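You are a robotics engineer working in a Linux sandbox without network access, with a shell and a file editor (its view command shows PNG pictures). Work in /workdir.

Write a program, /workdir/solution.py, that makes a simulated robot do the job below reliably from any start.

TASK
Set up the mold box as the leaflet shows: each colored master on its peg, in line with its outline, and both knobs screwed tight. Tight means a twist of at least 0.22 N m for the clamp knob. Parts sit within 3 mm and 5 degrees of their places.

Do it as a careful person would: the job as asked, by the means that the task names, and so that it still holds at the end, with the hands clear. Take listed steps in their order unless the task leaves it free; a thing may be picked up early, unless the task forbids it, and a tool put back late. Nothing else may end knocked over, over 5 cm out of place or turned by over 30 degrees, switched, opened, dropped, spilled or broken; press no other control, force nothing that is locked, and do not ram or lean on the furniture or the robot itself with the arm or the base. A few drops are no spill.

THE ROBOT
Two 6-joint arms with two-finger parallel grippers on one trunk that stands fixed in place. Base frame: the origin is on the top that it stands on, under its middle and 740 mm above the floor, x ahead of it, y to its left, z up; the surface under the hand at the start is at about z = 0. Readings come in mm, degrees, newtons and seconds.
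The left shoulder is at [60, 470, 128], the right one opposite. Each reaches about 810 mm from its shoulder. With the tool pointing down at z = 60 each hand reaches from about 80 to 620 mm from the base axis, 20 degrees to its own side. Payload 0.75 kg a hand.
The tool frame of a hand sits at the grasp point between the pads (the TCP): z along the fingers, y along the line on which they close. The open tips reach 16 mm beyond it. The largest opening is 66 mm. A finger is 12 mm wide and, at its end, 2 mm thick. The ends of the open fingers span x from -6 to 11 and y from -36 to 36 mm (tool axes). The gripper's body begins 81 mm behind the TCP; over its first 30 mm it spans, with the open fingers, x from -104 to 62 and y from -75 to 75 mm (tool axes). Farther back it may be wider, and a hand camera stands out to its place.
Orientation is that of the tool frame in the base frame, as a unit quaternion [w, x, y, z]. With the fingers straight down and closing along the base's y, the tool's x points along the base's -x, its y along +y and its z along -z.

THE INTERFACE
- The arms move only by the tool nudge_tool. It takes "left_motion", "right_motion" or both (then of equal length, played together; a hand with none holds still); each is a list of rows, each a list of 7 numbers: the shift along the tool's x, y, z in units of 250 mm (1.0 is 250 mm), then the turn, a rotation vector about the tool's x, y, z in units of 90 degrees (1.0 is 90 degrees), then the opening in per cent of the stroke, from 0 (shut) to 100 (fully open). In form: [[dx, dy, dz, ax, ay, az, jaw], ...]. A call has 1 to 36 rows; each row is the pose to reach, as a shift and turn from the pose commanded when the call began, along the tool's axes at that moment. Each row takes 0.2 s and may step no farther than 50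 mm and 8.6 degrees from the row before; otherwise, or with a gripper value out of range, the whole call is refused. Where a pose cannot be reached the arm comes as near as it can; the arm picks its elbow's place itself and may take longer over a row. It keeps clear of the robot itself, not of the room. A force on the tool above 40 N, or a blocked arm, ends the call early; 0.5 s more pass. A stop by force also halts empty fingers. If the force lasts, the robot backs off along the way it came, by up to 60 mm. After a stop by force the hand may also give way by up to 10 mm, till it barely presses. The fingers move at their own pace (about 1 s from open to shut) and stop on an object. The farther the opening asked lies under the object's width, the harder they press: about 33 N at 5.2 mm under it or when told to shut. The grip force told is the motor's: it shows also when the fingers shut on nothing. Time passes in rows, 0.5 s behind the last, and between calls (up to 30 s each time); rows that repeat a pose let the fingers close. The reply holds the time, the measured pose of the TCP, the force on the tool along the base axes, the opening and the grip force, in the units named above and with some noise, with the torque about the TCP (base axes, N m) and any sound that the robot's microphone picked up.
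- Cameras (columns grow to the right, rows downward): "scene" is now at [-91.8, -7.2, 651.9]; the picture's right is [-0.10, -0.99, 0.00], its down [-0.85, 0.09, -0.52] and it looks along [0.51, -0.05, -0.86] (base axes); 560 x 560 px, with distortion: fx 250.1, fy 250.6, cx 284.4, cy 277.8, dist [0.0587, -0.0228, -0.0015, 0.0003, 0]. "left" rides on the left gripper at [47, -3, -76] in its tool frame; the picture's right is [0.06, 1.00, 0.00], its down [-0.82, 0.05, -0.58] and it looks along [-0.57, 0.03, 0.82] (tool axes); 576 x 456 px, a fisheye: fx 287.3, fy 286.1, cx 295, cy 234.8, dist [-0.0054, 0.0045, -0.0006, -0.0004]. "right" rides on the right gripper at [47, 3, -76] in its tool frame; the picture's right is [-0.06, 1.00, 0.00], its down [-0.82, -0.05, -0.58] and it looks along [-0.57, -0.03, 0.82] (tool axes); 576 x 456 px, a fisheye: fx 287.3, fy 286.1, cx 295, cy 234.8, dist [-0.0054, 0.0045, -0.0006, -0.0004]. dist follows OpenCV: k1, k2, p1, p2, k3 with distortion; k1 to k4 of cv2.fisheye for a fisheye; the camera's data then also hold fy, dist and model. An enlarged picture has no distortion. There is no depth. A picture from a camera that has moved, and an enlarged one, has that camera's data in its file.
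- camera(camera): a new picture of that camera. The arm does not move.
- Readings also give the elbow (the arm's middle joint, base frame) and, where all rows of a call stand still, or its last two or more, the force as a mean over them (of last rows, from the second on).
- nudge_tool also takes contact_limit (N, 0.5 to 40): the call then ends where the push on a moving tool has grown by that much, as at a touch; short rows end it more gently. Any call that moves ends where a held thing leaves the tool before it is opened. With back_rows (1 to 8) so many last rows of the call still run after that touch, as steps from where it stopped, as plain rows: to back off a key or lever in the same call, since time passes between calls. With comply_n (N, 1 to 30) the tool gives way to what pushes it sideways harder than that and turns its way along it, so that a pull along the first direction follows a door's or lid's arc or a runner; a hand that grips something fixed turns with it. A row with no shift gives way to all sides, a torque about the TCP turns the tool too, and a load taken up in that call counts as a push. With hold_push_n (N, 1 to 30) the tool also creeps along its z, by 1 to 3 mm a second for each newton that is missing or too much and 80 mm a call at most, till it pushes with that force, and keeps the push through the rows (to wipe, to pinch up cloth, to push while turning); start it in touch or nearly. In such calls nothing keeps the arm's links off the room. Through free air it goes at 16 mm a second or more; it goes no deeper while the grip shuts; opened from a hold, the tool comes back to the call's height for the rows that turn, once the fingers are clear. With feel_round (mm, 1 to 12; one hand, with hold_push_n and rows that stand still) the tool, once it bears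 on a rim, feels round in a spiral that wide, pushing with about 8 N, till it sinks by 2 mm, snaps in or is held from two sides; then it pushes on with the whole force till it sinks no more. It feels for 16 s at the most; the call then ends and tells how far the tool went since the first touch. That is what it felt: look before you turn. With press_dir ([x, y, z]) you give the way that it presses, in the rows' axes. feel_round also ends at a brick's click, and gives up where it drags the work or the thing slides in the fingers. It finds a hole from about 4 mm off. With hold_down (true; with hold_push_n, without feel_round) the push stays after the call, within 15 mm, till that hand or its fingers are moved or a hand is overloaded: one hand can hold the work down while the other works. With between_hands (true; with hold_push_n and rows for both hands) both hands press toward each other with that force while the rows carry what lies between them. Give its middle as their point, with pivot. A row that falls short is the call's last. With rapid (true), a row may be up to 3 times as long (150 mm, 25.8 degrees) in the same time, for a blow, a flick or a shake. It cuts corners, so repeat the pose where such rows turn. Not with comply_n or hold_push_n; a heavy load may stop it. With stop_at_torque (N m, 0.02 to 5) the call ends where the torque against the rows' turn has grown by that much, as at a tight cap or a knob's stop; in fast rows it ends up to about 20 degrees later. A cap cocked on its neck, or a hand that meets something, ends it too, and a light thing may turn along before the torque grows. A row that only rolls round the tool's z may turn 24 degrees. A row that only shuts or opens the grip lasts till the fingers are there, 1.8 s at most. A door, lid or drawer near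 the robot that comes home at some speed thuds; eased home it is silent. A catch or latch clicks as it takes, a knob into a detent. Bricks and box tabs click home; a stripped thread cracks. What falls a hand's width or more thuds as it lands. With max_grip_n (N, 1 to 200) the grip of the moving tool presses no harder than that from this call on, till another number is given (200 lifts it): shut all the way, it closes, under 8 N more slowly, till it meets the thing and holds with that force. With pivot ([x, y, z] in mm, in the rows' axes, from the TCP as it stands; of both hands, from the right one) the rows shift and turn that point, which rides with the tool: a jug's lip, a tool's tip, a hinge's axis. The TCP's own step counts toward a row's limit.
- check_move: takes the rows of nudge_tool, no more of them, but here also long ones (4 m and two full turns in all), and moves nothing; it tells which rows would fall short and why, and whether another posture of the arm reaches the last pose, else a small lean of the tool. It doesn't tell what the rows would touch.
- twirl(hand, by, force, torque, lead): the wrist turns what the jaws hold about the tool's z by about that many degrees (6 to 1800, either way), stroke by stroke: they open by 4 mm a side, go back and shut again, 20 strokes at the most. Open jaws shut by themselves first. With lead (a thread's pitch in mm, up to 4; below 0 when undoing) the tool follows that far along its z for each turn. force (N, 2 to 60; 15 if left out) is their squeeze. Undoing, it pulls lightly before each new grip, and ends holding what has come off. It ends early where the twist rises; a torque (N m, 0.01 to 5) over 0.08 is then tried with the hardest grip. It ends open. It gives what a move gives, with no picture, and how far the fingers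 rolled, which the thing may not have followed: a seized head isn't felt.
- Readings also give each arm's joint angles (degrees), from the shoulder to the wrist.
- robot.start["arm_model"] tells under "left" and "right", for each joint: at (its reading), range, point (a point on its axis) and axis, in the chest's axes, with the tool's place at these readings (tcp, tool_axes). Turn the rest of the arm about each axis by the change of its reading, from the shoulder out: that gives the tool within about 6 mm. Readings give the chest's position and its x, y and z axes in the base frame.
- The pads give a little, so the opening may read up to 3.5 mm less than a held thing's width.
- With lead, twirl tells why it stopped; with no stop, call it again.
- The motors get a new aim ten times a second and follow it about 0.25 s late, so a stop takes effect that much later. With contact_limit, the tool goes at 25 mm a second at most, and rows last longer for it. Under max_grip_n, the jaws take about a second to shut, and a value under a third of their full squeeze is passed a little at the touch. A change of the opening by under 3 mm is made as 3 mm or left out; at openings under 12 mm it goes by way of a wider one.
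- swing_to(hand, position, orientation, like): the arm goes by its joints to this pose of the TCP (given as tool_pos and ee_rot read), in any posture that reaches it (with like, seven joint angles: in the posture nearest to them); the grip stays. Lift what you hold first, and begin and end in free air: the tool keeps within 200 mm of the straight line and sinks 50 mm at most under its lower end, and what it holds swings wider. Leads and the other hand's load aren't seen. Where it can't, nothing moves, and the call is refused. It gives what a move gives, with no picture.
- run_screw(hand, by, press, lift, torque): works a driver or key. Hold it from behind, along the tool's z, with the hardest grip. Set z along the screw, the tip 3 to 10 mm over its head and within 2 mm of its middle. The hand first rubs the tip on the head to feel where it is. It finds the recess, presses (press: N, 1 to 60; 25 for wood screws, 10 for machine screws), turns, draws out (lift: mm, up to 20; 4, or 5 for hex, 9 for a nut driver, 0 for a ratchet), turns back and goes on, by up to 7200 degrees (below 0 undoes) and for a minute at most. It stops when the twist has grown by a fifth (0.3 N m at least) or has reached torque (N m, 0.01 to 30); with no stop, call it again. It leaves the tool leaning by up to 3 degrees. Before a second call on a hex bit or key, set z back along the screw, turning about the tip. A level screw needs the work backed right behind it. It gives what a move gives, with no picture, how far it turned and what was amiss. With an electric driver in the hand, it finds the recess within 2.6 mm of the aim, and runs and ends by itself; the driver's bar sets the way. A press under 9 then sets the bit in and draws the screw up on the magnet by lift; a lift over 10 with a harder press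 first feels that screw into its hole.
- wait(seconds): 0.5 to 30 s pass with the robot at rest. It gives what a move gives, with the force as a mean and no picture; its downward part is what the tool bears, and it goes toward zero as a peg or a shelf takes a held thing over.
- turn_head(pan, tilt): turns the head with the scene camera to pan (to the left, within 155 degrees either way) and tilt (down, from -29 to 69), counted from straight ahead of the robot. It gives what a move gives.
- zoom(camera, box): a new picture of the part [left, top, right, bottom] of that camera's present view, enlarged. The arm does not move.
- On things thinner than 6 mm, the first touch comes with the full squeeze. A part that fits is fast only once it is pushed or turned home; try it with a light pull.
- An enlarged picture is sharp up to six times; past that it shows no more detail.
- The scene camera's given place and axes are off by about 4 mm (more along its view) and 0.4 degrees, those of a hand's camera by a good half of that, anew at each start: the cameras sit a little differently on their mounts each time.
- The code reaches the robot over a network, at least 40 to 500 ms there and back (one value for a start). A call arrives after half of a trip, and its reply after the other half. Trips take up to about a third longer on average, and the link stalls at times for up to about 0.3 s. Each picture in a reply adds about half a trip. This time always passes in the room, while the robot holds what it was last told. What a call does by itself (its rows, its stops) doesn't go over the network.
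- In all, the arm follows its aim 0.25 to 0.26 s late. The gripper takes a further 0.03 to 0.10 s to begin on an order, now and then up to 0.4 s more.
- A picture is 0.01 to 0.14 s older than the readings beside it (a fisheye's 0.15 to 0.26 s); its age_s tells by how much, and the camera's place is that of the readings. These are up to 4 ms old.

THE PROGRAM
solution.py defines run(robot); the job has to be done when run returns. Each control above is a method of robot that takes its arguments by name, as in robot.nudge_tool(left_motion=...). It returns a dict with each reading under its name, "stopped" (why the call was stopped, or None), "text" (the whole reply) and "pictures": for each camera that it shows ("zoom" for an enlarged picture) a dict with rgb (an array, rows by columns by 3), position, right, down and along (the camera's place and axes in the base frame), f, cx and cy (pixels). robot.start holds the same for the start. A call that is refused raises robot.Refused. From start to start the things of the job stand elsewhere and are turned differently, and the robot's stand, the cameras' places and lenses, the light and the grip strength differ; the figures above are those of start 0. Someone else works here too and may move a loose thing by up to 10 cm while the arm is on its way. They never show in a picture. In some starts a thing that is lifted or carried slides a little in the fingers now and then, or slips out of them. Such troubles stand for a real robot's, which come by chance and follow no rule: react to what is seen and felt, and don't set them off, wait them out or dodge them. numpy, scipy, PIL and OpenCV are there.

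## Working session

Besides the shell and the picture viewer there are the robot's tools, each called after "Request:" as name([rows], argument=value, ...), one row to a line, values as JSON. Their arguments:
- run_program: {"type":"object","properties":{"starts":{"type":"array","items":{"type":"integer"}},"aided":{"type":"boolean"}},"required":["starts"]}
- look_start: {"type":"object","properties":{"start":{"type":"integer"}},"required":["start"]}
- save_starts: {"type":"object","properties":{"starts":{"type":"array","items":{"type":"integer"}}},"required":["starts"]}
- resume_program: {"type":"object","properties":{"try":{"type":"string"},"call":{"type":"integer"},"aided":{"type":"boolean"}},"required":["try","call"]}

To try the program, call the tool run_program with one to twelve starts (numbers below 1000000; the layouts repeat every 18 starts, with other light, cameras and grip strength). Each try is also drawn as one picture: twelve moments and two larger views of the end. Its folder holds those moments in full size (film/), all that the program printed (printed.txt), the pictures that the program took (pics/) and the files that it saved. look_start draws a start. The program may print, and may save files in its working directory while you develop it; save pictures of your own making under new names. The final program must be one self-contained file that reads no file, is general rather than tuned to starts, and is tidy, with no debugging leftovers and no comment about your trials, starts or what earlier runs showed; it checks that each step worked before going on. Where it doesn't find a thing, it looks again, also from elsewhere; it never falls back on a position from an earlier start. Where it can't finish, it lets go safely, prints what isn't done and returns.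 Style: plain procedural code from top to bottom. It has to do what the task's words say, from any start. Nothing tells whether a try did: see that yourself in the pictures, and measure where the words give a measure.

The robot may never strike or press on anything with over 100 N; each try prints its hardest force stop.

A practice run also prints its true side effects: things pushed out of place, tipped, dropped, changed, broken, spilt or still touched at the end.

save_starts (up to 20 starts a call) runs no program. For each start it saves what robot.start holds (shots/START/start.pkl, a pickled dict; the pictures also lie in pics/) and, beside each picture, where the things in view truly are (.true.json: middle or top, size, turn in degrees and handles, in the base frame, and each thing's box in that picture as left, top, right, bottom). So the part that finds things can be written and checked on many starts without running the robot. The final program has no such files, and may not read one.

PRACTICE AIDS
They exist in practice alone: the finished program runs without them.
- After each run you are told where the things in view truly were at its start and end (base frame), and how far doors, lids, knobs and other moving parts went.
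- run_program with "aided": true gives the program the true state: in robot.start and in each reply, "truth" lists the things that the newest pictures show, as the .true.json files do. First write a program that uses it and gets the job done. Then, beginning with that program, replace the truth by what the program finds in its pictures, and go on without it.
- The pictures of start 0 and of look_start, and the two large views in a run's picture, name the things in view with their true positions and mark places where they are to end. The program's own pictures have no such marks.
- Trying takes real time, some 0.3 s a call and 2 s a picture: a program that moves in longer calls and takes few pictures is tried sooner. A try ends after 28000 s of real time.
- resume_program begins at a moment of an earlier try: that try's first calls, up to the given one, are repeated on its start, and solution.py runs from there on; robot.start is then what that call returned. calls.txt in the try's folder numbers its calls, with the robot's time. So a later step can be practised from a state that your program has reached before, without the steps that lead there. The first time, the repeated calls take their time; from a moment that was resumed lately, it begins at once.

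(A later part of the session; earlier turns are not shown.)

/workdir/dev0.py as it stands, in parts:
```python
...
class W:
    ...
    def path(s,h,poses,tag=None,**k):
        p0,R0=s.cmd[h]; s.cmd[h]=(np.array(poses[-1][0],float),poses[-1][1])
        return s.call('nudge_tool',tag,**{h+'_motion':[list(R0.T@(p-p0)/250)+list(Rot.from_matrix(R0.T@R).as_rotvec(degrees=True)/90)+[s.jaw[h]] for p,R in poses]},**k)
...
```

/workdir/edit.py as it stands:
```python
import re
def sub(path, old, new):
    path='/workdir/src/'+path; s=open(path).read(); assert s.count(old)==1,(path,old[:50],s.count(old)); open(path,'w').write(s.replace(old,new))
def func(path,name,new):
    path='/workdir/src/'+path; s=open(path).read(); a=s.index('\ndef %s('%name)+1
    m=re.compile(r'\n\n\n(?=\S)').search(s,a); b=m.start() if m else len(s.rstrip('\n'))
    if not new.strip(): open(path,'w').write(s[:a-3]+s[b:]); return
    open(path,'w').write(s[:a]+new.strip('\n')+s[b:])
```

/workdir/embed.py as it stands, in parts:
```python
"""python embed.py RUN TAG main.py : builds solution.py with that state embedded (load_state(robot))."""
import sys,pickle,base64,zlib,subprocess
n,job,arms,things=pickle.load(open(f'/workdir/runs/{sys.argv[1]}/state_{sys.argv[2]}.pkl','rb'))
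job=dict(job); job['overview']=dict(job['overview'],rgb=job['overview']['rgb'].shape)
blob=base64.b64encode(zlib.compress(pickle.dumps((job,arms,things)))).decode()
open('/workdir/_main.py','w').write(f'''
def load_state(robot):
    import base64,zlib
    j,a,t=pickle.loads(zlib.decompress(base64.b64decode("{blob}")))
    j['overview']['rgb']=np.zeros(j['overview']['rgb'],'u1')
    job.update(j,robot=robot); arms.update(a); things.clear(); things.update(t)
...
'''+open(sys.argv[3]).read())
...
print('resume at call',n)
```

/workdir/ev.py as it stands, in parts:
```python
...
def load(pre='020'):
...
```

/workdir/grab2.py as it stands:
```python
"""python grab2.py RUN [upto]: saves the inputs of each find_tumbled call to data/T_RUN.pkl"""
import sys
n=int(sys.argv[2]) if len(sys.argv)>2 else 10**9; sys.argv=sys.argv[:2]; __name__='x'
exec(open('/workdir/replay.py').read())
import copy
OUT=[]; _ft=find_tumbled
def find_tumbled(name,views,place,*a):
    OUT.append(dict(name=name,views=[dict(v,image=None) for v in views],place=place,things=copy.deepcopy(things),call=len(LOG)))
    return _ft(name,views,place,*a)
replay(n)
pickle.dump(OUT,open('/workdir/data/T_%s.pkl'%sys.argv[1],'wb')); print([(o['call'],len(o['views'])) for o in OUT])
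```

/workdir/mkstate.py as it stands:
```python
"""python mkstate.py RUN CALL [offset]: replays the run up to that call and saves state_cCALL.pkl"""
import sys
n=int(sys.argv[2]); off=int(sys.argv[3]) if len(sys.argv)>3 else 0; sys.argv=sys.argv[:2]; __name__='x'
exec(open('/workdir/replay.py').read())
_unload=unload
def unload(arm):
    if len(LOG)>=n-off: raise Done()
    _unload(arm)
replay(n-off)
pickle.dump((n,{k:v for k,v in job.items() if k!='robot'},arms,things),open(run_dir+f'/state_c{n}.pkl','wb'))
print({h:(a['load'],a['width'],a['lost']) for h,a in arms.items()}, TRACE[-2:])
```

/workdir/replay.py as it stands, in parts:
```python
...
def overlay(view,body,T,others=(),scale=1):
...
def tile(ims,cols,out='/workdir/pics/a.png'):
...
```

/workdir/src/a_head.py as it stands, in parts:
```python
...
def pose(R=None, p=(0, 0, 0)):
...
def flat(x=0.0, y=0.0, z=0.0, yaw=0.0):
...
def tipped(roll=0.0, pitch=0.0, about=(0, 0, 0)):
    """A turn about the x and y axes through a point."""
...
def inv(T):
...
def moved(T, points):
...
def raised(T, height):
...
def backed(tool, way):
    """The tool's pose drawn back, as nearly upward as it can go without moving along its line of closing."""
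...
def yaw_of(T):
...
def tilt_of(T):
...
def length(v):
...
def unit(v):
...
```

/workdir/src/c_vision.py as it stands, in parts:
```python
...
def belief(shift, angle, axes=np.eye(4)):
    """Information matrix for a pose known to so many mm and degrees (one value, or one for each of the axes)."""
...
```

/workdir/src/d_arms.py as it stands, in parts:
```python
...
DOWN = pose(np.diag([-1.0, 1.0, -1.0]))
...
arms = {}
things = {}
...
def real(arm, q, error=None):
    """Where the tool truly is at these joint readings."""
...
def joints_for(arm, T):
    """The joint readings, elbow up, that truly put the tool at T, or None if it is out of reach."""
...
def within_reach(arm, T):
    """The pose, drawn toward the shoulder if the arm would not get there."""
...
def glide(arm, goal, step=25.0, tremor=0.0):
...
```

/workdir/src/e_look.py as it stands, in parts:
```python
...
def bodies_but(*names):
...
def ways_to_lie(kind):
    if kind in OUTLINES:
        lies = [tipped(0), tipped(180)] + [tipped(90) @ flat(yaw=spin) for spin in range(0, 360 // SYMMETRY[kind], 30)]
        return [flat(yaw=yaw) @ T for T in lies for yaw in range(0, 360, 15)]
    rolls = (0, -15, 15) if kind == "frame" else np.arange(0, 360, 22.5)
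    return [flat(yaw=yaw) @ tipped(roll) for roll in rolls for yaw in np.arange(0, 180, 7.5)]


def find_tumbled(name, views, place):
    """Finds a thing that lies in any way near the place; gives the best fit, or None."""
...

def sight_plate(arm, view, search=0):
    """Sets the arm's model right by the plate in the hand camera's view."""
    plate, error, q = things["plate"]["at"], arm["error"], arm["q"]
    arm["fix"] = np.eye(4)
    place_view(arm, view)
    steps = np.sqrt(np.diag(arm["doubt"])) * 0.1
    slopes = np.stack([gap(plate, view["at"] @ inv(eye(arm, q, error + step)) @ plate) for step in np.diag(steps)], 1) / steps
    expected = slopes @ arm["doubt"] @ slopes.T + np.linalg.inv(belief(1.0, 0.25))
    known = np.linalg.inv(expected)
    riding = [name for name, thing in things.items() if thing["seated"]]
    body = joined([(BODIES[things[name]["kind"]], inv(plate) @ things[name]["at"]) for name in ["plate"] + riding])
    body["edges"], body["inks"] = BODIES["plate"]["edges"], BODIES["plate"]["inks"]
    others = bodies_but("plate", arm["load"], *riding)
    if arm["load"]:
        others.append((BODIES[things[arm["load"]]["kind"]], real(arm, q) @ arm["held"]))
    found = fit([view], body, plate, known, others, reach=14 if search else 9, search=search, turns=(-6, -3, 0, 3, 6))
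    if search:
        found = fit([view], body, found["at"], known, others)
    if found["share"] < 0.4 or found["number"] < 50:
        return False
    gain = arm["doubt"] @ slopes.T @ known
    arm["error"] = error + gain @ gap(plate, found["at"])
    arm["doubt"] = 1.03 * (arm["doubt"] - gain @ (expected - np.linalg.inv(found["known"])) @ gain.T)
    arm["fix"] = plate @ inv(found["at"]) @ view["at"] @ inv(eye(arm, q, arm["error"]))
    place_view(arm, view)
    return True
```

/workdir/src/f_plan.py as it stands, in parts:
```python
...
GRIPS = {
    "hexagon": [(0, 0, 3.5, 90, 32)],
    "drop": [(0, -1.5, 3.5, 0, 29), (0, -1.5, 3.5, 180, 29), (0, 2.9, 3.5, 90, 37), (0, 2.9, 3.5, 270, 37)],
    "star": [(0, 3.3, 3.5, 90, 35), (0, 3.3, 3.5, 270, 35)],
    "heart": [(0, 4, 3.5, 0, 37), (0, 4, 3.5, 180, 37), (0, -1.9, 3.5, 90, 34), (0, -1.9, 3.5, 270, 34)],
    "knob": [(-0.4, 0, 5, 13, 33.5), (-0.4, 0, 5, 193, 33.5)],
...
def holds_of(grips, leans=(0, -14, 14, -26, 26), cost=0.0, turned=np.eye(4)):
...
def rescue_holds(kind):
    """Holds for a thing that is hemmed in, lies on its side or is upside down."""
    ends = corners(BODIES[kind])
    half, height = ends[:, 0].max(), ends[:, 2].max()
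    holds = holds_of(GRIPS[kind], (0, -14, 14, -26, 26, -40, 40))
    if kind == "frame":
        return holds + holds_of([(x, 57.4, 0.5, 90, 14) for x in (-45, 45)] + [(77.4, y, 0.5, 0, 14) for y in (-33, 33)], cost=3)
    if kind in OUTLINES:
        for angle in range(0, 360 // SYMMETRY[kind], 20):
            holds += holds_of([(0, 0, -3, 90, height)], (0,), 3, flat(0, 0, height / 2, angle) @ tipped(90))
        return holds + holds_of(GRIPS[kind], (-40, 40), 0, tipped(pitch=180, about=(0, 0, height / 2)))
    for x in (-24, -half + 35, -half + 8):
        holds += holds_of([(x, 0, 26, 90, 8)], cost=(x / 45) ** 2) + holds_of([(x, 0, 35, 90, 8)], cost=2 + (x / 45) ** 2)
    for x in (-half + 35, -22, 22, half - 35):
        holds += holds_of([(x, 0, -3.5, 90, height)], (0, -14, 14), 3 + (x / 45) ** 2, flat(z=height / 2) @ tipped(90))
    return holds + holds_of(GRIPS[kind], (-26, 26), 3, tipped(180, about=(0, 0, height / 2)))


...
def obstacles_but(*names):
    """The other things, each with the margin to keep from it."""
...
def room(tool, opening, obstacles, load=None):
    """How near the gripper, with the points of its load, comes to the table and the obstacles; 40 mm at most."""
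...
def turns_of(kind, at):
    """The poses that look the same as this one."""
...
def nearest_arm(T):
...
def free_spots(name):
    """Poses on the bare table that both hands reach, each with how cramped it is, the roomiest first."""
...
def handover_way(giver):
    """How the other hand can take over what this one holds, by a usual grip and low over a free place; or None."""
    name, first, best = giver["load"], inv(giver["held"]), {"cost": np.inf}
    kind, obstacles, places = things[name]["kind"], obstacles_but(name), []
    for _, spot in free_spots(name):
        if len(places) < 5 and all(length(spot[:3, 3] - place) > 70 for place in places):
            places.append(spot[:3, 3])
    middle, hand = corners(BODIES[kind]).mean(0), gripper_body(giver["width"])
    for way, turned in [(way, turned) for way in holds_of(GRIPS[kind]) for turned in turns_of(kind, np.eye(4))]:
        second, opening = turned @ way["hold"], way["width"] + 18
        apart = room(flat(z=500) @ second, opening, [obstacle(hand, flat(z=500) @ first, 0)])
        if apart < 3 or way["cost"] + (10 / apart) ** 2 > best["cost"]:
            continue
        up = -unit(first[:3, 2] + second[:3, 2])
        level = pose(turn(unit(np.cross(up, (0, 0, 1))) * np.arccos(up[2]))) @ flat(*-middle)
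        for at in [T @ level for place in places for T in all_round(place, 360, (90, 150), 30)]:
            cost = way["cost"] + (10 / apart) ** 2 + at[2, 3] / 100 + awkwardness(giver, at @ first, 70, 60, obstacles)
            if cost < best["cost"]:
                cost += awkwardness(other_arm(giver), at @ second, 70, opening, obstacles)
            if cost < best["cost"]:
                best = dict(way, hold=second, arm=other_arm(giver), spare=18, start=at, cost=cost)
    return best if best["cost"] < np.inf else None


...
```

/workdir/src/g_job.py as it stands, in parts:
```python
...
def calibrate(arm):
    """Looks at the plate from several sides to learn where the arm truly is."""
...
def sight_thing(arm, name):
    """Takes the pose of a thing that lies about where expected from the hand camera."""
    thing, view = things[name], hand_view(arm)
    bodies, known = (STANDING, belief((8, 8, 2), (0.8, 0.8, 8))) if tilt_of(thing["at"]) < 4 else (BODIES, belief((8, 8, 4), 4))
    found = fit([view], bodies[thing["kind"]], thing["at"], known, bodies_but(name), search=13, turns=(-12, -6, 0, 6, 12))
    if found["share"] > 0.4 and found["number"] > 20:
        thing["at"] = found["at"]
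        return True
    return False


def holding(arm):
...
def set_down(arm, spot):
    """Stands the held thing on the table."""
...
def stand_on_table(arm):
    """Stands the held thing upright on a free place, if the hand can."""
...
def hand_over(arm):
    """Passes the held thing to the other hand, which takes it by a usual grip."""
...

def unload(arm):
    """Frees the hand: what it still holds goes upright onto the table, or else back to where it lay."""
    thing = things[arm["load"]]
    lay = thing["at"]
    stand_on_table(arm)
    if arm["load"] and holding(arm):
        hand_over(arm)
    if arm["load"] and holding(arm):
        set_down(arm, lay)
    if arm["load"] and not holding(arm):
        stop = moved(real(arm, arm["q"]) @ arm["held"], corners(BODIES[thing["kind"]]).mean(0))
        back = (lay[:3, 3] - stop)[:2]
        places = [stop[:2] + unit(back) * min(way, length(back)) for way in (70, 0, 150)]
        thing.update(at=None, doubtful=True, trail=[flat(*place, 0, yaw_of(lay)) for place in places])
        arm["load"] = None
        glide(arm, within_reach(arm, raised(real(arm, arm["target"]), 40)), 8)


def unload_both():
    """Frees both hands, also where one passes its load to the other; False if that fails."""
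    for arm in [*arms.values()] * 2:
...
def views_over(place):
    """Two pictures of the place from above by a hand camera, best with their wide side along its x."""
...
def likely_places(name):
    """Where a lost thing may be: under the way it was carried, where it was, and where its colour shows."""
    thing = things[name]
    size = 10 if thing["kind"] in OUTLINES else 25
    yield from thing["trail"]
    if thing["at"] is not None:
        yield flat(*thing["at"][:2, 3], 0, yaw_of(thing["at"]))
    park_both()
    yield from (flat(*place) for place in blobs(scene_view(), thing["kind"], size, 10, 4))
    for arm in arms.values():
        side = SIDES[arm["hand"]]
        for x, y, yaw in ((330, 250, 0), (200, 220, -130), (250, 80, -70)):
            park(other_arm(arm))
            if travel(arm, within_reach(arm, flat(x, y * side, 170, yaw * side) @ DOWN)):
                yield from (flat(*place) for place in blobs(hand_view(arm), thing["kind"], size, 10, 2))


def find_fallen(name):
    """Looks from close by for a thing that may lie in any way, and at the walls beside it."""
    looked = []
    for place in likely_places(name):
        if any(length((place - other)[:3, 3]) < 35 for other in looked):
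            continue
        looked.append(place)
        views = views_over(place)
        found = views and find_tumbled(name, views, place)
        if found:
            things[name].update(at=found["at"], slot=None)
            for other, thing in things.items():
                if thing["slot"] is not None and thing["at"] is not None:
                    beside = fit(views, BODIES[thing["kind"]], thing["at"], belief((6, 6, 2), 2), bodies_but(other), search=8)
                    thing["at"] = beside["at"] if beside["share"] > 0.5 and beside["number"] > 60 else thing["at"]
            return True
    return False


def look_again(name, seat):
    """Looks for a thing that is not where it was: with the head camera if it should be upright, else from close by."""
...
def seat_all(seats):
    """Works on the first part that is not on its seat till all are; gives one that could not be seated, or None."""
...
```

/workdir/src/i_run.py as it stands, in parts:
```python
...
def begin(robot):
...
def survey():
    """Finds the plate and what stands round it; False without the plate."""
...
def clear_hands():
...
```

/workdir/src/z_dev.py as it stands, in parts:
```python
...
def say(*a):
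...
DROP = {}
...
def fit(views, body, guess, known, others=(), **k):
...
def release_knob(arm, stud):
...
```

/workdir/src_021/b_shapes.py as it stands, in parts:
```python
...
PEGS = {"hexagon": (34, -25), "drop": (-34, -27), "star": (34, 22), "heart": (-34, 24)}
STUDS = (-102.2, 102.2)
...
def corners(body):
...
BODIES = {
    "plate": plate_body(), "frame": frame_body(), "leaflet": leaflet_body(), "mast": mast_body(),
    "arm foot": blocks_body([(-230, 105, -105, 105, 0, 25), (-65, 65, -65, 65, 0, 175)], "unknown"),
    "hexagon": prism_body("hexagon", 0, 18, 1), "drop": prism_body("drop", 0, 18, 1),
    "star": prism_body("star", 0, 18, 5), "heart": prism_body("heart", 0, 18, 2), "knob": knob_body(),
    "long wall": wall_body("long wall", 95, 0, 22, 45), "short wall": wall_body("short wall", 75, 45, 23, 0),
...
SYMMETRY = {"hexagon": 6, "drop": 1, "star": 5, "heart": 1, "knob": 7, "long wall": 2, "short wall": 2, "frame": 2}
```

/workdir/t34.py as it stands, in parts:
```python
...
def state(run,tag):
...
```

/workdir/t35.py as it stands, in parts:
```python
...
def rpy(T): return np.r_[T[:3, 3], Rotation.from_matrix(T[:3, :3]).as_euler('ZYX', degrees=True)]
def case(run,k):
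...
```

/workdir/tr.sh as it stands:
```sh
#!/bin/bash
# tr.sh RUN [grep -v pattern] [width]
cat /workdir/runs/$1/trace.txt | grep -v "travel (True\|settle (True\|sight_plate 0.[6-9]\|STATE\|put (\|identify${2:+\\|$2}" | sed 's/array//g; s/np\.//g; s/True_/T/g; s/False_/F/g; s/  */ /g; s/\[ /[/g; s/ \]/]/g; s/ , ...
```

```bash
cd /workdir; python summ.py 027; for s in 23 28 42; do ./tr.sh 027_start$s "" 130 | grep "DROP\|find_tumbled\|handover\|hand_over\|MISSING\|Error\|find_near_seat.*F"; done
```

```text
23 |lo2 travel!@50 unload look |lo2 p2 |lo1 travel!@88 unload look |lo1 travel!@102 down unload |lo1!pick@115 look |lo1 STOP@126:left travel!@126 unload look |lo1 travel!@140 down unload |lo1 |lo1 unload down unload |lo1 p2 |sh2 travel!@210 unload look |sh2 p6 |sh1 travel!@254 unload look |sh1 |sh1 unload down unload |sh1 p5
28 |lo2 travel!@48 unload look look look look look look look look look
42 |lo2 travel!@49 unload look |lo2 p2 |lo1 travel!@87 unload look |lo1 |lo1 unload down unload |lo1 p2 |sh2 travel!@158 down! unload look |sh2 |sh2 unload down unload |sh2 p5 |sh1 travel!@227 unload look |sh1 |sh1 unload down unload |sh1 p5
[50] DROP long wall 2 6 19 [368.6 156.4 123.] 0.0
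[57] find_tumbled (([382.2, 205.4, 0., -87.5]), ('0.89', 260, ([380.4, 211.1, 4.7, 90.2, -2.2, -0.7]))) (26.3s)
[88] DROP long wall 1 5 21 [281.1 197.4 146.7] 0.0
[96] find_tumbled (([300.8, 245.9, 0., -87.4]), ('0.94', 216, ([281.2, 244.8, 9.6, 89.5, -3.5, 55.3]))) (24.8s)
[102] handover_way ('right', 2.5, ([18., -0., 42.]), 'lean', 14, 18, ([76., 103.7, 76.5, -154.2])) (1.8s)
[102] hand_over ('', None) (2.2s)
[119] find_tumbled (([275.9, 249.7, 0., -92.2]), ('0.95', 188, ([281.2, 235.1, 20.9, -80.2, 9.4, -87.6]))) (25.6s)
[125] handover_way ('right', 2.5, ([-21., 0., 42.]), 'lean', 0, 18, ([192., -23.1, 76.1, 120.])) (2.2s)
[126] hand_over ('', None) (2.4s)
[134] find_tumbled (([281.9, 235.2, 0., -80.1]), ('0.88', 231, ([279.5, 244.9, 23.1, 93.1, -10.5, 89.7]))) (28.0s)
[140] handover_way ('right', 2.5, ([18., -0., 42.]), 'lean', 14, 18, ([76., 103.7, 76.5, -154.2])) (1.9s)
[140] hand_over ('', None) (2.4s)
[152] handover_way ('right', 2.5, ([-21., 0., 42.]), 'lean', 0, 18, ([192., -23.1, 76.1, 119.9])) (2.1s)
[166] hand_over ('', None) (2.8s)
[210] DROP short wall 2 5 34 [329.7 254.8 152.1] 0.0
[219] find_tumbled (([348., 288.9, 0., -90.]), ('0.89', 201, ([345.4, 277., 5.8, -91.6, 0.1, 0.6]))) (23.5s)
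[254] DROP short wall 1 4 32 [259.2 284.5 151.6] 0.0
[264] find_tumbled (([260.3, 291.4, 0., -92.7]), ('0.99', 220, ([201.7, 337.7, 4.7, 69.9, 0.2, 82.]))) (22.6s)
[272] handover_way ('right', 3.2, ([-22., 0., 36.]), 'lean', 14, 18, ([177.7, -24.8, 72.6, 115.8])) (1.8s)
[285] hand_over ('', None) (2.6s)
[321] MISSING None
[48] DROP long wall 2 3 18 [364.3 207.4 122.3] 0.0
[55] find_tumbled (([381.2, 257.3, 0., -73.9]), ('0.77', 119, ([375.1, 262.7, 9.5, -73.6, 0.2, 34.4]))) (25.5s)
[59] find_tumbled (([381.2, 257.3, 0., -73.9]), ('0.80', 156, ([376.1, 262.4, 8.1, -73.9, -0.2, 31.6]))) (25.6s)
[63] find_tumbled (([381.2, 257.3, 0., -73.9]), ('0.72', 124, ([376.1, 262.3, 8.2, -73.8, 0.1, 33.1]))) (24.4s)
[67] find_tumbled (([381.2, 257.3, 0., -73.9]), ('0.76', 138, ([375.9, 262.5, 8.2, -73.7, 0.2, 33.7]))) (26.0s)
[71] find_tumbled (([381.2, 257.3, 0., -73.9]), ('0.83', 159, ([375.7, 262.3, 8.5, -73.8, 0.1, 32.3]))) (26.2s)
[75] find_tumbled (([381.2, 257.3, 0., -73.9]), ('0.76', 147, ([375.4, 262.4, 9., -73.8, -0.2, 31.9]))) (27.2s)
[79] find_tumbled (([381.2, 257.3, 0., -73.9]), ('0.74', 138, ([375.8, 262.5, 8.9, -73.9, 0.1, 32.5]))) (28.1s)
[83] find_tumbled (([381.2, 257.3, 0., -73.9]), ('0.79', 135, ([375.9, 262.4, 8.2, -73.9, -0.1, 32.3]))) (25.6s)
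[87] find_tumbled (([381.2, 257.3, 0., -73.9]), ('0.80', 137, ([376., 262.2, 7.9, -73.9, -0., 32.4]))) (26.1s)
[87] MISSING long wall 2
[49] DROP long wall 2 5 22 [273.1 180.7 148.1] 0.0
[56] find_tumbled (([257.9, 226.1, 0., -72.1]), ('0.92', 201, ([260.1, 225.7, 6.2, 108.2, -3.4, -0.7]))) (21.7s)
[87] DROP long wall 1 5 17 [195.8 108.6 82.7] 0.0
[95] find_tumbled (([183.8, 157.8, 0., -72.]), ('0.77', 236, ([175.7, 155.9, 21.2, -76.4, 2.5, -90.2]))) (21.4s)
[101] handover_way ('right', 3.4, ([-21., 0., 42.]), 'lean', 0, 18, ([133.2, 132.1, 136.1, -150.1])) (1.6s)
[114] hand_over ('', None) (2.1s)
[158] DROP short wall 2 3 18 [165.3 190.8 113.4] 0.0
[167] find_tumbled (([198., 236.4, 0., -72.]), ('0.90', 183, ([178.9, 235.3, 22.4, 108.4, 0.1, 89.8]))) (19.0s)
[173] handover_way ('right', 2.3, ([-19., 0., 35.]), 'lean', 0, 18, ([235.6, 128.9, 72.1, 120.])) 
[185] hand_over ('', None) (1.8s)
[227] DROP short wall 1 6 19 [180.9 147.5 152.3] 0.0
[237] find_tumbled (([153.9, 190.2, 0., -71.8]), ('0.94', 162, ([192.3, 170.5, 17.1, -58.3, 9.6, -88.1]))) (20.1s)
[243] handover_way ('right', 2.2, ([-19., 0., 35.]), 'lean', 0, 18, ([235.6, 128.8, 72.1, 119.9])) 
[255] hand_over ('', None) (2.0s)
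[290] MISSING None
```

```bash
cd /workdir; ./tr.sh 027_start23 "" 150 | awk -F'[][]' '$2>=96 && $2<=168' | grep -v "find_tumbled\|look_again\|find_fallen\|stand_on"; python grab2.py 027_start28 56
```

```text
[98] fit#160 sight_thing 0.96 81 [0.4 0.1 -0.4 -1.1 1. -0.9]
[102] pick ('long wall 1', True, ('left', 6.0, ([63., -12., 22.]), 'lean', 90, 18, ([281.2, 244.8, 9.6, -90.5])), 44.0) 
[102] handover_way ('right', 2.5, ([18., -0., 42.]), 'lean', 14, 18, ([76., 103.7, 76.5, -154.2])) (1.8s)
[102] travel (F, 'left', ([18.1, 69.5, 91.7]), ([-258.6, -113.1, 37.1])) 
[102] hand_over ('', None) (2.2s)
[104] fit#161 sight_load 0.90 89 [-0.4 0.5 -0. 0.5 -0. 1.2]
[108] set_down ('', True) 
[108] unload ('', None) (2.9s)
[110] fit#162 sight_thing 0.42 39 [-6.9 8.6 -2.3 0.4 -0.4 -0.6]
[115] pick ('long wall 1', False, ('left', 5.2, ([63., -12., 22.]), 'lean', 90, 18, ([282.8, 241.2, 9.3, -91.7])), 27.2) 
[121] fit#205 sight_thing 0.96 103 [0.7 0.1 -0.4 0.1 0.8 0.2]
[125] pick ('long wall 1', True, ('left', 4.9, ([63., -12., 22.]), 'lean', 90, 18, ([281.2, 235.1, 20.9, -80.2])), 44.0) 
[125] handover_way ('right', 2.5, ([-21., 0., 42.]), 'lean', 0, 18, ([192., -23.1, 76.1, 120.])) (2.2s)
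[126] STOP nudge_tool stopped in row 4 (left hand): the held thing left the tool; the commanded pose is now the measured one clock: 377.8 left_tool_po
[126] travel (False, 'left', ([154., 29.2, 101.1]), ([-154.6, -144.7, -14.8])) 
[126] hand_over ('', None) (2.4s)
[127] unload ('', None) (3.0s)
[130] fit#206 find_near_seat 0.97 183 [0.8 -0.6 0.2 -0.2 -0.2 -0.1]
[130] find_near_seat ('long wall 2', True, T) 
[130] review_seats ('', None) 
[136] fit#249 sight_thing 0.89 97 [0.9 0.1 -0.6 0.3 0.1 0.]
[140] pick ('long wall 1', True, ('left', 4.9, ([63., -12., 22.]), 'lean', 90, 18, ([279.5, 244.9, 23.1, -86.9])), 44.0) 
[140] handover_way ('right', 2.5, ([18., -0., 42.]), 'lean', 14, 18, ([76., 103.7, 76.5, -154.2])) (1.9s)
[140] travel (F, 'left', ([17.6, 68.8, 91.2]), ([-288., -115., 40.3])) 
[140] hand_over ('', None) (2.4s)
[142] fit#250 sight_load 0.91 96 [0.2 0.2 -2.2 -2.6 0.3 0.2]
[146] set_down ('', True) 
[146] unload ('', None) (3.2s)
[148] fit#251 sight_thing 0.90 100 [-1.7 0.3 -0. 0.1 0.3 0.]
[152] pick ('long wall 1', True, ('left', 4.9, ([63., -12., 22.]), 'lean', 90, 18, ([281.9, 243.1, 22.3, -86.7])), 44.0) 
[152] handover_way ('right', 2.5, ([-21., 0., 42.]), 'lean', 0, 18, ([192., -23.1, 76.1, 119.9])) (2.1s)
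[155] fit#252 sight_load 0.71 75 [-0.8 0.1 -0. 0.3 0.1 -0.1]
[157] fit#253 sight_thing 0.88 50 [-0.7 -2.7 -0.4 -0. 2. 0.9]
[166] pick ('long wall 1', True, ('right', 2.5, ([-21., 0., 42.]), 'lean', 0, 18, ([194.7, -24.3, 82.3, 119.7])), 7.2) 
[166] hand_over ('', None) (2.8s)
[166] unload ('', None) (3.3s)
[168] fit#254 sight_load 0.78 46 [-0.2 7. -0.8 -0.8 -0.4 -0.4]
[(55, 2)]
```

```bash
cd /workdir; python mkstate.py 027_start28 56 | cut -c1-100; cat > t36.py <<'EOF'
exec(open('t35.py').read().split("if __name__")[0]); exec(open('t34.py').read().split("if __name__")[0].split("import time")[1])
state('027_start28','c56'); name='long wall 2'; at=things[name]['at']; print(rpy(at), rpy(inv(things['short wall 2']['at'])@at), rpy(inv(things['rack']['at'])@at))
arm=arms['left']
for w in rescue_holds('long wall'):
    for T in turns_of('long wall',at):
        tool=T@w['hold']
        if tool[2,2]>-.35 or abs(w['hold'][0,3])<70: continue
        rs=[min(room(backed(tool,b),17,[o]) for b in (5,30)) for o in obstacles_but(name)]
        q=joints_for(arm,tool)
        if min(rs)>-3: print(w['hold'][:3,3],round(tilt_of(w['hold']@DOWN)),'%.1f'%min(rs),[n for n in things if n!=name][int(np.argmin(rs))],None if q is None else np.degrees(q))
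d=case('027_start28',0); tile([overlay(v,BODIES['long wall'],at,bodies_but(name)) for v in d['views']],2)
EOF
python t36.py
```

```text
{'left': (None, 66.0, False), 'right': (None, 66.0, False)} ["[55] look_again ('long wall 2', True) 
[375.1 262.7   9.5 -73.6   0.2  34.4] [13.5 27.5  0.   0.1  0.2 28.3] [13.9 48.   9.8  0.3  0.2 34.4]
[-81.4   0.   41.9] 14 3.7 plate [  54.3   12.7  119.9  -55.7   32.9 -157.2]
[-89.1   0.   44. ] 26 -2.9 short wall 2 [ 27.1 -14.  156.4  20.9  -4.3 -74.3]
[-84.   0.  51.] 0 0.7 plate [  58.    18.   108.4  -44.8   52.6 -165.4]
[-86.8   0.   52.4] 14 -2.9 plate [  59.5   26.2   95.7  -40.3   70.8 -169. ]
[-81.4   0.   50.9] 14 8.7 long wall 1 [  55.1   11.5  119.9  -54.1   34.1 -158.4]
[-89.1   0.   53. ] 26 -2.7 short wall 2 [  28.3  -16.6  156.5   54.8   -2.7 -107.3]
```

View /workdir/pics/a.png

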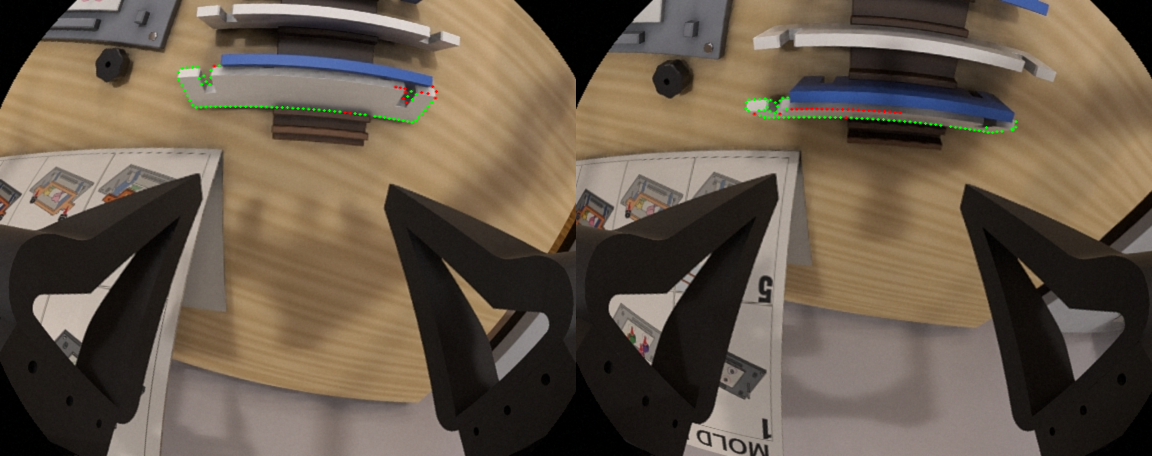

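```bash
cd /workdir; python - <<'EOF'
import sys; sys.path.insert(0,'/workdir')
from edit import *
sub('f_plan.py','''    for x in (-24, -half + 35, -half + 8):
        holds += holds_of([(x, 0, 26, 90, 8)], cost=(x / 45) ** 2) + holds_of([(x, 0, 35, 90, 8)], cost=2 + (x / 45) ** 2)
    for x in (-half + 35, -22, 22, half - 35):
        holds += holds_of([(x, 0, -3.5, 90, height)], (0, -14, 14), 3 + (x / 45) ** 2, flat(z=height / 2) @ tipped(90))
''','''    for x in (8 - half, 35 - half, -22, 22, half - 35, half - 8):
        for tips, cost in ((26, 0), (34, 2)):
            holds += holds_of([(x, 0, tips, 90, 8)], cost=cost + (x / 45) ** 2)
        for tips, cost in ((-11, 3), (-3.5, 4)) if abs(x) < half - 8 else ():
            holds += holds_of([(x, 0, tips, 90, height)], (0, -14, 14), cost + (x / 45) ** 2, flat(z=height / 2) @ tipped(90))
''')
sub('f_plan.py','''    kind, obstacles, places = things[name]["kind"], obstacles_but(name), []
    for _, spot in free_spots(name):
        if len(places) < 5 and all(length(spot[:3, 3] - place) > 70 for place in places):''','''    kind, places = things[name]["kind"], []
    obstacles = [(body, T, margin + 18, ends) for body, T, margin, ends in obstacles_but(name)]
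    for _, spot in free_spots(name):
        if len(places) < 8 and all(length(spot[:3, 3] - place) > 70 for place in places):''')
sub('g_job.py','''        set_down(arm, lay)
''','''        set_down(arm, lay)
        thing.update(doubtful=True, trail=[flat(*lay[:2, 3], 0, yaw_of(lay))])
''')
EOF
cat > main5.py <<'EOF'
def dev_main(robot):
    load_state(robot)
    plate = things["plate"]["at"]
    seats = {"long wall 2": plate @ flat(0, 54.5, 10), "long wall 1": plate @ flat(0, -54.5, 10),
             "short wall 2": plate @ flat(74.5, 0, 10, 90), "short wall 1": plate @ flat(-74.5, 0, 10, 90), "frame": plate @ flat(0, 0, 55)}
    DROP.update({"long wall 1": 3, "short wall 2": 4, "short wall 1": 8, "frame": 4})
    say('MISSING', seat_all(seats))
    clear_hands()
EOF
python embed.py 027_start28 c56 main5.py; sed -n '54,57p' runs/027_start28/calls.txt;  python - <<'EOF'
import pickle
s,L=pickle.load(open('/workdir/runs/027_start28/log.pkl','rb')); print([l[0] for l in L[52:58]])
EOF
```

```text
resume at call 56
54 128.5 s nudge_tool
55 128.6 s camera
56 158.1 s nudge_tool
57 158.1 s camera
['camera', 'nudge_tool', 'camera', 'nudge_tool', 'camera', 'nudge_tool']
```

Request:
resume_program(try="027_start28", call=56)

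```text
start 28: the program ran to its end; ended at 2337 s after 670 calls; force stops 0; side effects: none; picture: runs/028_start28/film.png
truly, at the start (base frame, mm): heart master middle [511.0, -404.0, 9.0], turned 154.0 degrees; star master middle [474.0, -273.0, 9.0], turned 122.0 degrees; drop master middle [122.0, 52.0, 9.0], turned 94.0 degrees; hexagon master middle [142.0, -192.0, 9.0], turned -66.0 degrees; long wall middle [309.0, 256.0, 29.0], turned -74.0 degrees; short wall middle [269.0, 244.0, 29.0], turned -74.0 degrees; long wall middle [390.0, 279.0, 29.0], turned -74.0 degrees; short wall middle [349.0, 268.0, 29.0], turned -74.0 degrees; clamp frame middle [342.0, -243.0, 18.0], turned -97.0 degrees; clamp knob middle [170.0, 260.0, 10.0], turned 178.0 degrees; clamp knob middle [387.0, 79.0, 10.0], turned -30.0 degrees; frame rest middle [342.0, -243.0, 7.0], turned -97.0 degrees; wall rack middle [329.0, 262.0, 9.0], turned -74.0 degrees; leaflet middle [585.0, 27.0, 133.0], turned -76.0 degrees
truly, at the end (base frame, mm): heart master middle [511.0, -404.0, 9.0], turned 154.0 degrees; star master middle [474.0, -273.0, 9.0], turned 122.0 degrees; drop master middle [122.0, 52.0, 9.0], turned 94.0 degrees; hexagon master middle [142.0, -192.0, 9.0], turned -66.0 degrees; long wall middle [230.0, 1.0, 35.0], turned -90.0 degrees; short wall middle [132.0, -45.0, 23.0], turned -138.0 degrees; long wall middle [340.0, 1.0, 35.0], turned 90.0 degrees; short wall middle [285.0, -74.0, 35.0], turned 0.0 degrees; clamp frame middle [342.0, -243.0, 18.0], turned -97.0 degrees; clamp knob middle [170.0, 260.0, 10.0], turned 178.0 degrees; clamp knob middle [387.0, 79.0, 10.0], turned -30.0 degrees; wall rack middle [316.0, 260.0,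 9.0], turned -75.0 degrees; frame rest middle [342.0, -243.0, 7.0], turned -97.0 degrees
```

```bash
cd /workdir; python summ.py 028; for s in 28; do ./tr.sh 028_start$s "" 130 | grep "DROP\|find_tumbled\|handover\|pick\|MISSING\|Error\|find_near_seat.*F"; done
```

```text
28 look STOP@10:left |lo2!pick@10 unload look |lo2 down unload |lo2 p2 |lo1 travel!@68 unload look |lo1 p2 |sh2 travel!@110 unload look |sh2 p6 |sh1 travel!@151 unload look |sh1 |sh1 unload down unload |sh1 p9! p7! p7! down unload |sh1 p6! p6! p6! down unload |sh1 p6! p6! p6! down unload |sh1 p6! p6! p6! down unload |sh1 p6! p6! p6! down unload |sh1 p8! p6! p6! down unload |sh1 STOP@639:left travel!@639 unload look |sh1 |sh1!pick@662 down unload
[4] find_tumbled (([381.2, 257.3, 0., -73.9]), ('0.79', 155, ([375.6, 262.2, 8.9, -73.9, -0.1, 31.6]))) (26.6s)
[10] pick ('long wall 2', False, ('left', 5.6, ([87., 0., 43.]), 'lean', 14, 18, ([375.6, 262.2, 8.9, -73.9])), 0.0) 
[17] find_tumbled (([375.1, 263.1, 0., -76.]), ('0.77', 129, ([374.7, 258.9, 8.1, -75., 0.2, 33.5]))) (26.4s)
[24] pick ('long wall 2', True, ('left', 6.2, ([87., 0., 43.]), 'lean', 14, 18, ([374.7, 258.9, 8.1, -75.])), 6.9) 
[38] pick ('long wall 2', True, ('right', 1.0, ([-21., 0., 42.]), 'lean', 0, 18, ([335.1, 0.4, 12., 90.1])), 6.9) 
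[65] pick ('long wall 1', True, ('left', 0.4, ([-21., 0., 42.]), 'lean', 0, 18, ([226.1, 0.2, 12., -89.9])), 6.9) 
[68] DROP long wall 1 3 19 [273.2 206.7 146.4] 0.0
[76] find_tumbled (([296.9, 252.7, 0., -75.6]), ('0.91', 282, ([294.9, 254.8, 6.1, -75., -0.1, 1.1]))) (25.9s)
[83] pick ('long wall 1', True, ('left', 0.3, ([-21., 0., 42.]), 'lean', 0, 18, ([226.1, 0.2, 12., -89.9])), 6.9) 
[107] pick ('short wall 2', True, ('left', 4.8, ([-22., 0., 36.]), 'lean', 14, 18, ([280.7, -74.2, 12., 0.1])), 6.9) 
[110] DROP short wall 2 4 30 [317. 241.2 154.2] 0.0
[119] find_tumbled (([334.8, 265.8, 0., -74.8]), ('0.76', 201, ([331.9, 270.6, 5.7, -74.5, 0.1, 1.1]))) (22.9s)
[125] pick ('short wall 2', True, ('left', 4.8, ([-22., 0., 36.]), 'lean', 14, 18, ([280.7, -74.2, 12., 0.1])), 6.9) 
[148] pick ('short wall 1', True, ('left', 1.9, ([-22., 0., 36.]), 'lean', 14, 18, ([280.5, 74.8, 12., 0.1])), 7.1) 
[151] DROP short wall 1 8 26 [249.9 191. 154.2] 0.0
[161] find_tumbled (([251.7, 242.7, 0., -74.6]), ('0.50', 105, ([291.1, 225.5, 22.2, -52.7, 10.2, -84.1]))) (22.9s)
[167] pick ('short wall 1', True, ('left', 4.6, ([-19., -12., 22.]), 'lean', 90, 18, ([291.1, 225.5, 22.2, -52.7])), 43.9) 
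[167] handover_way ('right', 1.4, ([19., -0., 35.]), 'lean', 0, 18, ([64.5, 129.1, 72.1, -120.2])) 
[179] pick ('short wall 1', True, ('right', 1.4, ([19., -0., 35.]), 'lean', 0, 18, ([63.8, 128., 76.2, -120.6])), 6.9) 
[192] pick ('short wall 1', True, ('left', 1.6, ([-22., 0., 36.]), 'lean', 14, 18, ([280.5, 74.8, 12., 0.1])), 6.9) 
[264] pick ('short wall 1', True, ('left', 1.6, ([-22., 0., 36.]), 'lean', 14, 18, ([280.5, 74.8, 12., 0.1])), 6.9) 
[332] pick ('short wall 1', True, ('left', 1.6, ([-22., 0., 36.]), 'lean', 14, 18, ([280.5, 74.8, 12., 0.1])), 6.9) 
[416] pick ('short wall 1', True, ('left', 1.6, ([-22., 0., 36.]), 'lean', 14, 18, ([280.5, 74.8, 12., 0.1])), 6.9) 
[489] pick ('short wall 1', True, ('left', 1.6, ([-22., 0., 36.]), 'lean', 14, 18, ([280.5, 74.8, 12., 0.1])), 6.9) 
[567] pick ('short wall 1', True, ('left', 1.6, ([-22., 0., 36.]), 'lean', 14, 18, ([280.5, 74.8, 12., 0.1])), 6.9) 
[638] pick ('short wall 1', True, ('left', 1.6, ([-22., 0., 36.]), 'lean', 14, 18, ([280.5, 74.8, 12., 0.1])), 7.1) 
[649] find_tumbled (([101.7, -62.9, 0., -135.2]), ('0.92', 137, ([126.1, -41.7, 44.3, -137.7, 0.2, -179.5]))) (22.1s)
[658] pick ('short wall 1', True, ('left', 5.6, ([-24., -0., 8.]), 'lean', 154, 18, ([126.1, -41.7, 44.3, -137.7])), 7.1) 
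[658] handover_way ('right', 4.7, ([14., -0., 34.]), 'lean', 26, 18, ([67.3, 142., 150., -60.])) (1.9s)
[662] pick ('short wall 1', False, ('right', 4.7, ([14., -0., 34.]), 'lean', 26, 18, ([68.6, 140.7, 154.5, -101.8])), 25.5) 
[669] MISSING short wall 1
```

```bash
cd /workdir; ./tr.sh 028_start28 "push" 130 | awk -F'[][]' '($2>=161 && $2<=200) || $2>=649' | grep "fit#\|settle\|travel\|STOP"; python pic.py 3 0.7 028_start28:160,161,163,188,660,661; python grab2.py 028_start28 162
```

```text
[163] fit#240 sight_thing 0.60 69 [11. -17. -0.9 -1.3 0.5 -0.1]
[169] fit#241 sight_load 0.45 78 [-0.2 0.3 -0.7 0.4 -0.1 -0.5]
[171] fit#242 sight_thing 0.65 81 [1.2 -1.9 -1.6 -0.8 1.3 1.3]
[181] fit#243 sight_load 0.84 32 [1.4 1.1 -0.7 0.4 -0.4 -0.2]
[188] fit#244 sight_thing 0.81 74 [-0.9 1.2 -0.4 0. -0. 0.1]
[195] fit#246 sight_load 0.14 19 [-0.3 -0.6 -0.4 -0. -0.2 -0.4]
[195] fit#247 sight_load 0.16 21 [7.2 -0.4 -2.8 0. 1.4 -0.2]
[195] fit#248 sight_load 0.17 21 [5.4 -0.8 -1.5 0. 1.5 -0.6]
[195] fit#249 sight_load 0.14 18 [4.3 -0.2 -1.2 -0.1 0.7 0.]
[195] fit#250 sight_load 0.14 18 [6. -0.9 -3.1 0.2 1.9 -0.6]
[195] fit#251 sight_load 0.16 21 [2.7 0. -0.5 -0.3 -1.2 0.4]
[195] fit#252 sight_load 0.16 20 [5.8 -0.1 -0.5 0.1 2.2 0.1]
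[195] fit#253 sight_load 0.14 18 [4.7 -0.5 -0.8 -0. 2.6 -0.2]
[195] fit#254 sight_load 0.16 20 [4.9 0.2 -0.2 0.1 0.4 0.3]
[195] fit#255 sight_load 0.18 22 [6.4 -0.7 -1.7 0.1 2. -0.4]
[195] fit#256 sight_load 0.10 13 [3.1 0.6 4.1 0.1 1.8 0.4]
[652] fit#414 sight_thing 0.83 73 [0.2 1.4 0.2 -0.3 0.8 0.3]
[660] fit#415 sight_load 0.85 71 [-0.1 0.7 -0.1 -0.8 -0.5 0.]
[662] fit#416 sight_thing 1.00 15 [-0.7 -1.2 0. 0.1 -0.1 -0.2]
[665] fit#417 sight_load 0.76 71 [-0. -0. 0.4 0.5 -0.1 -0.2]
[(4, 2), (17, 2), (76, 2), (119, 2), (161, 2)]
```

View /workdir/pics/a.png

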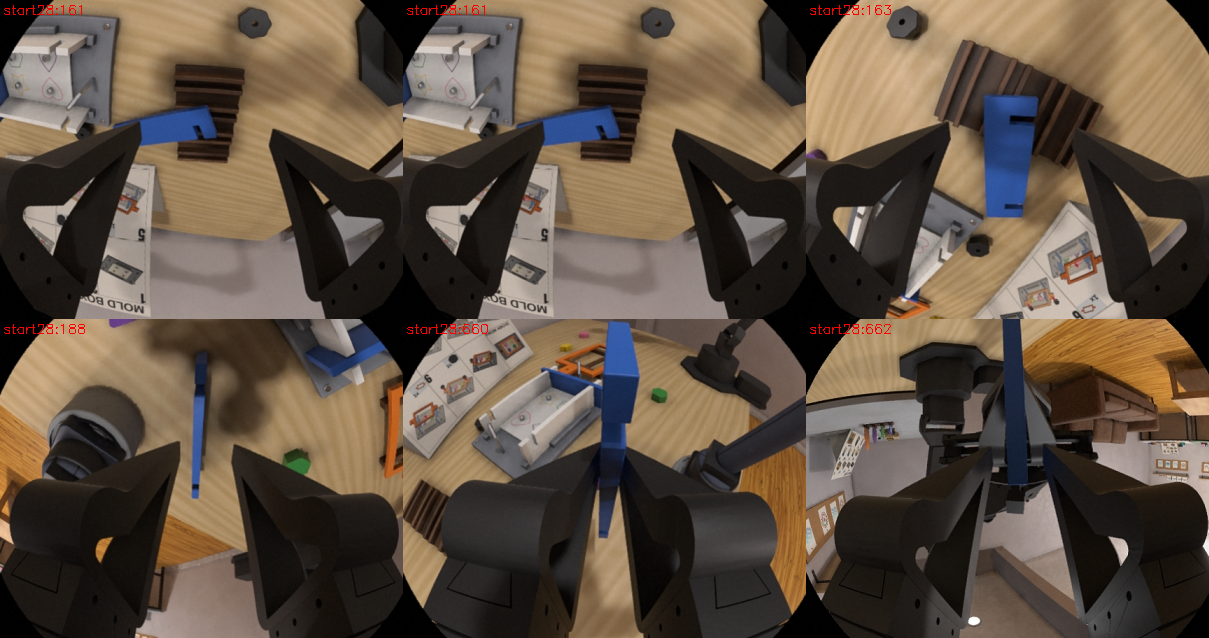

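```bash
cd /workdir; python - <<'EOF'
import sys; sys.path.insert(0,'/workdir')
from edit import *
func('g_job.py','find_fallen','''
def find_fallen(name):
    """Looks from close by for a thing that may lie in any way; a find counts if a look from right over it agrees."""
    thing, looked = things[name], []
    for place in likely_places(name):
        if any(length((place - other)[:3, 3]) < 35 for other in looked):
            continue
        looked.append(place)
        for _ in range(2):
            views = views_over(place)
            found = views and find_tumbled(name, views, place)
            if not found:
                break
            place = place_under(thing["kind"], found["at"])
        else:
            thing.update(at=found["at"], slot=None)
            sight_racked(views)
            return True
    return False
''')
sub('e_look.py','''def sight_plate(''','''def place_under(kind, at):
    """The place on the table under the middle of a thing at this pose."""
    return flat(*moved(at, corners(BODIES[kind]).mean(0))[:2], 0, yaw_of(at))


def sight_racked(views):
    """Takes the poses of the walls in the rack from these views, where they show well."""
    for name, thing in things.items():
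        if thing["slot"] is not None and thing["at"] is not None:
            found = fit(views, BODIES[thing["kind"]], thing["at"], belief((6, 6, 2), 2), bodies_but(name), search=8)
            if found["share"] > 0.5 and found["number"] > 60:
                thing["at"] = found["at"]


def sight_plate(''')
sub('g_job.py','''        yield flat(*thing["at"][:2, 3], 0, yaw_of(thing["at"]))''','''        yield place_under(thing["kind"], thing["at"])''')
func('g_job.py','unload','''
def unload(arm):
    """Frees the hand: what it still holds goes upright onto the table, or else back to where it lay."""
    thing = things[arm["load"]]
    lay = thing["at"]
    stand_on_table(arm)
    if arm["load"] and holding(arm):
        hand_over(arm)
    if arm["load"] and holding(arm):
        set_down(arm, lay)
    if arm["load"] and not holding(arm):
        stop = place_under(thing["kind"], real(arm, arm["q"]) @ arm["held"])[:2, 3]
        back = lay[:2, 3] - stop
        places = [stop + unit(back) * min(way, length(back)) for way in (70, 0, 150)]
        thing.update(at=None, doubtful=True, trail=[flat(*place, 0, yaw_of(lay)) for place in places])
        arm["load"] = None
        glide(arm, within_reach(arm, raised(real(arm, arm["target"]), 40)), 8)
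    elif not any(each["load"] for each in arms.values()):
        thing.update(doubtful=True, trail=[place_under(thing["kind"], thing["at"])])
''')
sub('g_job.py','''    if found["share"] > 0.4 and found["number"] > 20:
        thing["at"] = found["at"]''','''    if found["share"] > 0.4 and found["share"] * found["number"] > 10:
        thing["at"] = found["at"]''')
sub('e_look.py','''        lies = [tipped(0), tipped(180)] + [tipped(90) @ flat(yaw=spin) for spin in range(0, 360 // SYMMETRY[kind], 30)]
''','''        lies = [tipped(roll) for roll in ((0, 180) if kind == "knob" else (0,))]
        lies += [tipped(90) @ flat(yaw=spin) for spin in range(0, 360 // SYMMETRY[kind], 30)]
''')
sub('f_plan.py','''        return holds + holds_of(GRIPS[kind], (-40, 40), 0, tipped(pitch=180, about=(0, 0, height / 2)))''','''        return holds + holds_of(GRIPS[kind], (-40, 40), 0, tipped(pitch=180, about=(0, 0, height / 2)))''')
EOF
cat > main6.py <<'EOF'
def dev_main(robot):
    begin(robot); survey()
    for arm in arms.values(): calibrate(arm)
    plate = things["plate"]["at"]
    rng = np.random.default_rng(int(abs(plate[0, 3]) * 1000))
    seats = {kind: plate @ flat(*peg, 16) for kind, peg in PEGS.items()}
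    seats.update({"long wall 2": plate @ flat(0, 54.5, 10), "long wall 1": plate @ flat(0, -54.5, 10),
             "short wall 2": plate @ flat(74.5, 0, 10, 90), "short wall 1": plate @ flat(-74.5, 0, 10, 90), "frame": plate @ flat(0, 0, 55)})
    for name in (*rng.permutation(list(PEGS))[:2], "frame", "knob 1", "knob 2"): DROP[str(name)] = int(rng.integers(3, 10))
    missing = seat_all(seats); say('MISSING', missing)
    studs = sorted((plate @ flat(x, 0, 63) for x in STUDS), key=lambda stud: stud[1, 3])
    knobs = sorted(("knob 1", "knob 2"), key=lambda name: 0 if things[name]["at"] is None else things[name]["at"][1, 3])
    for name, stud in zip(knobs, studs):
        if not missing: say('MISSING', seat_all({name: raised(stud, 6.6)}))
        if not missing and things[name]['seated']: release_knob(nearest_arm(stud), stud)
    clear_hands()
EOF
./build.sh main6.py
```

```text
(no output)
```

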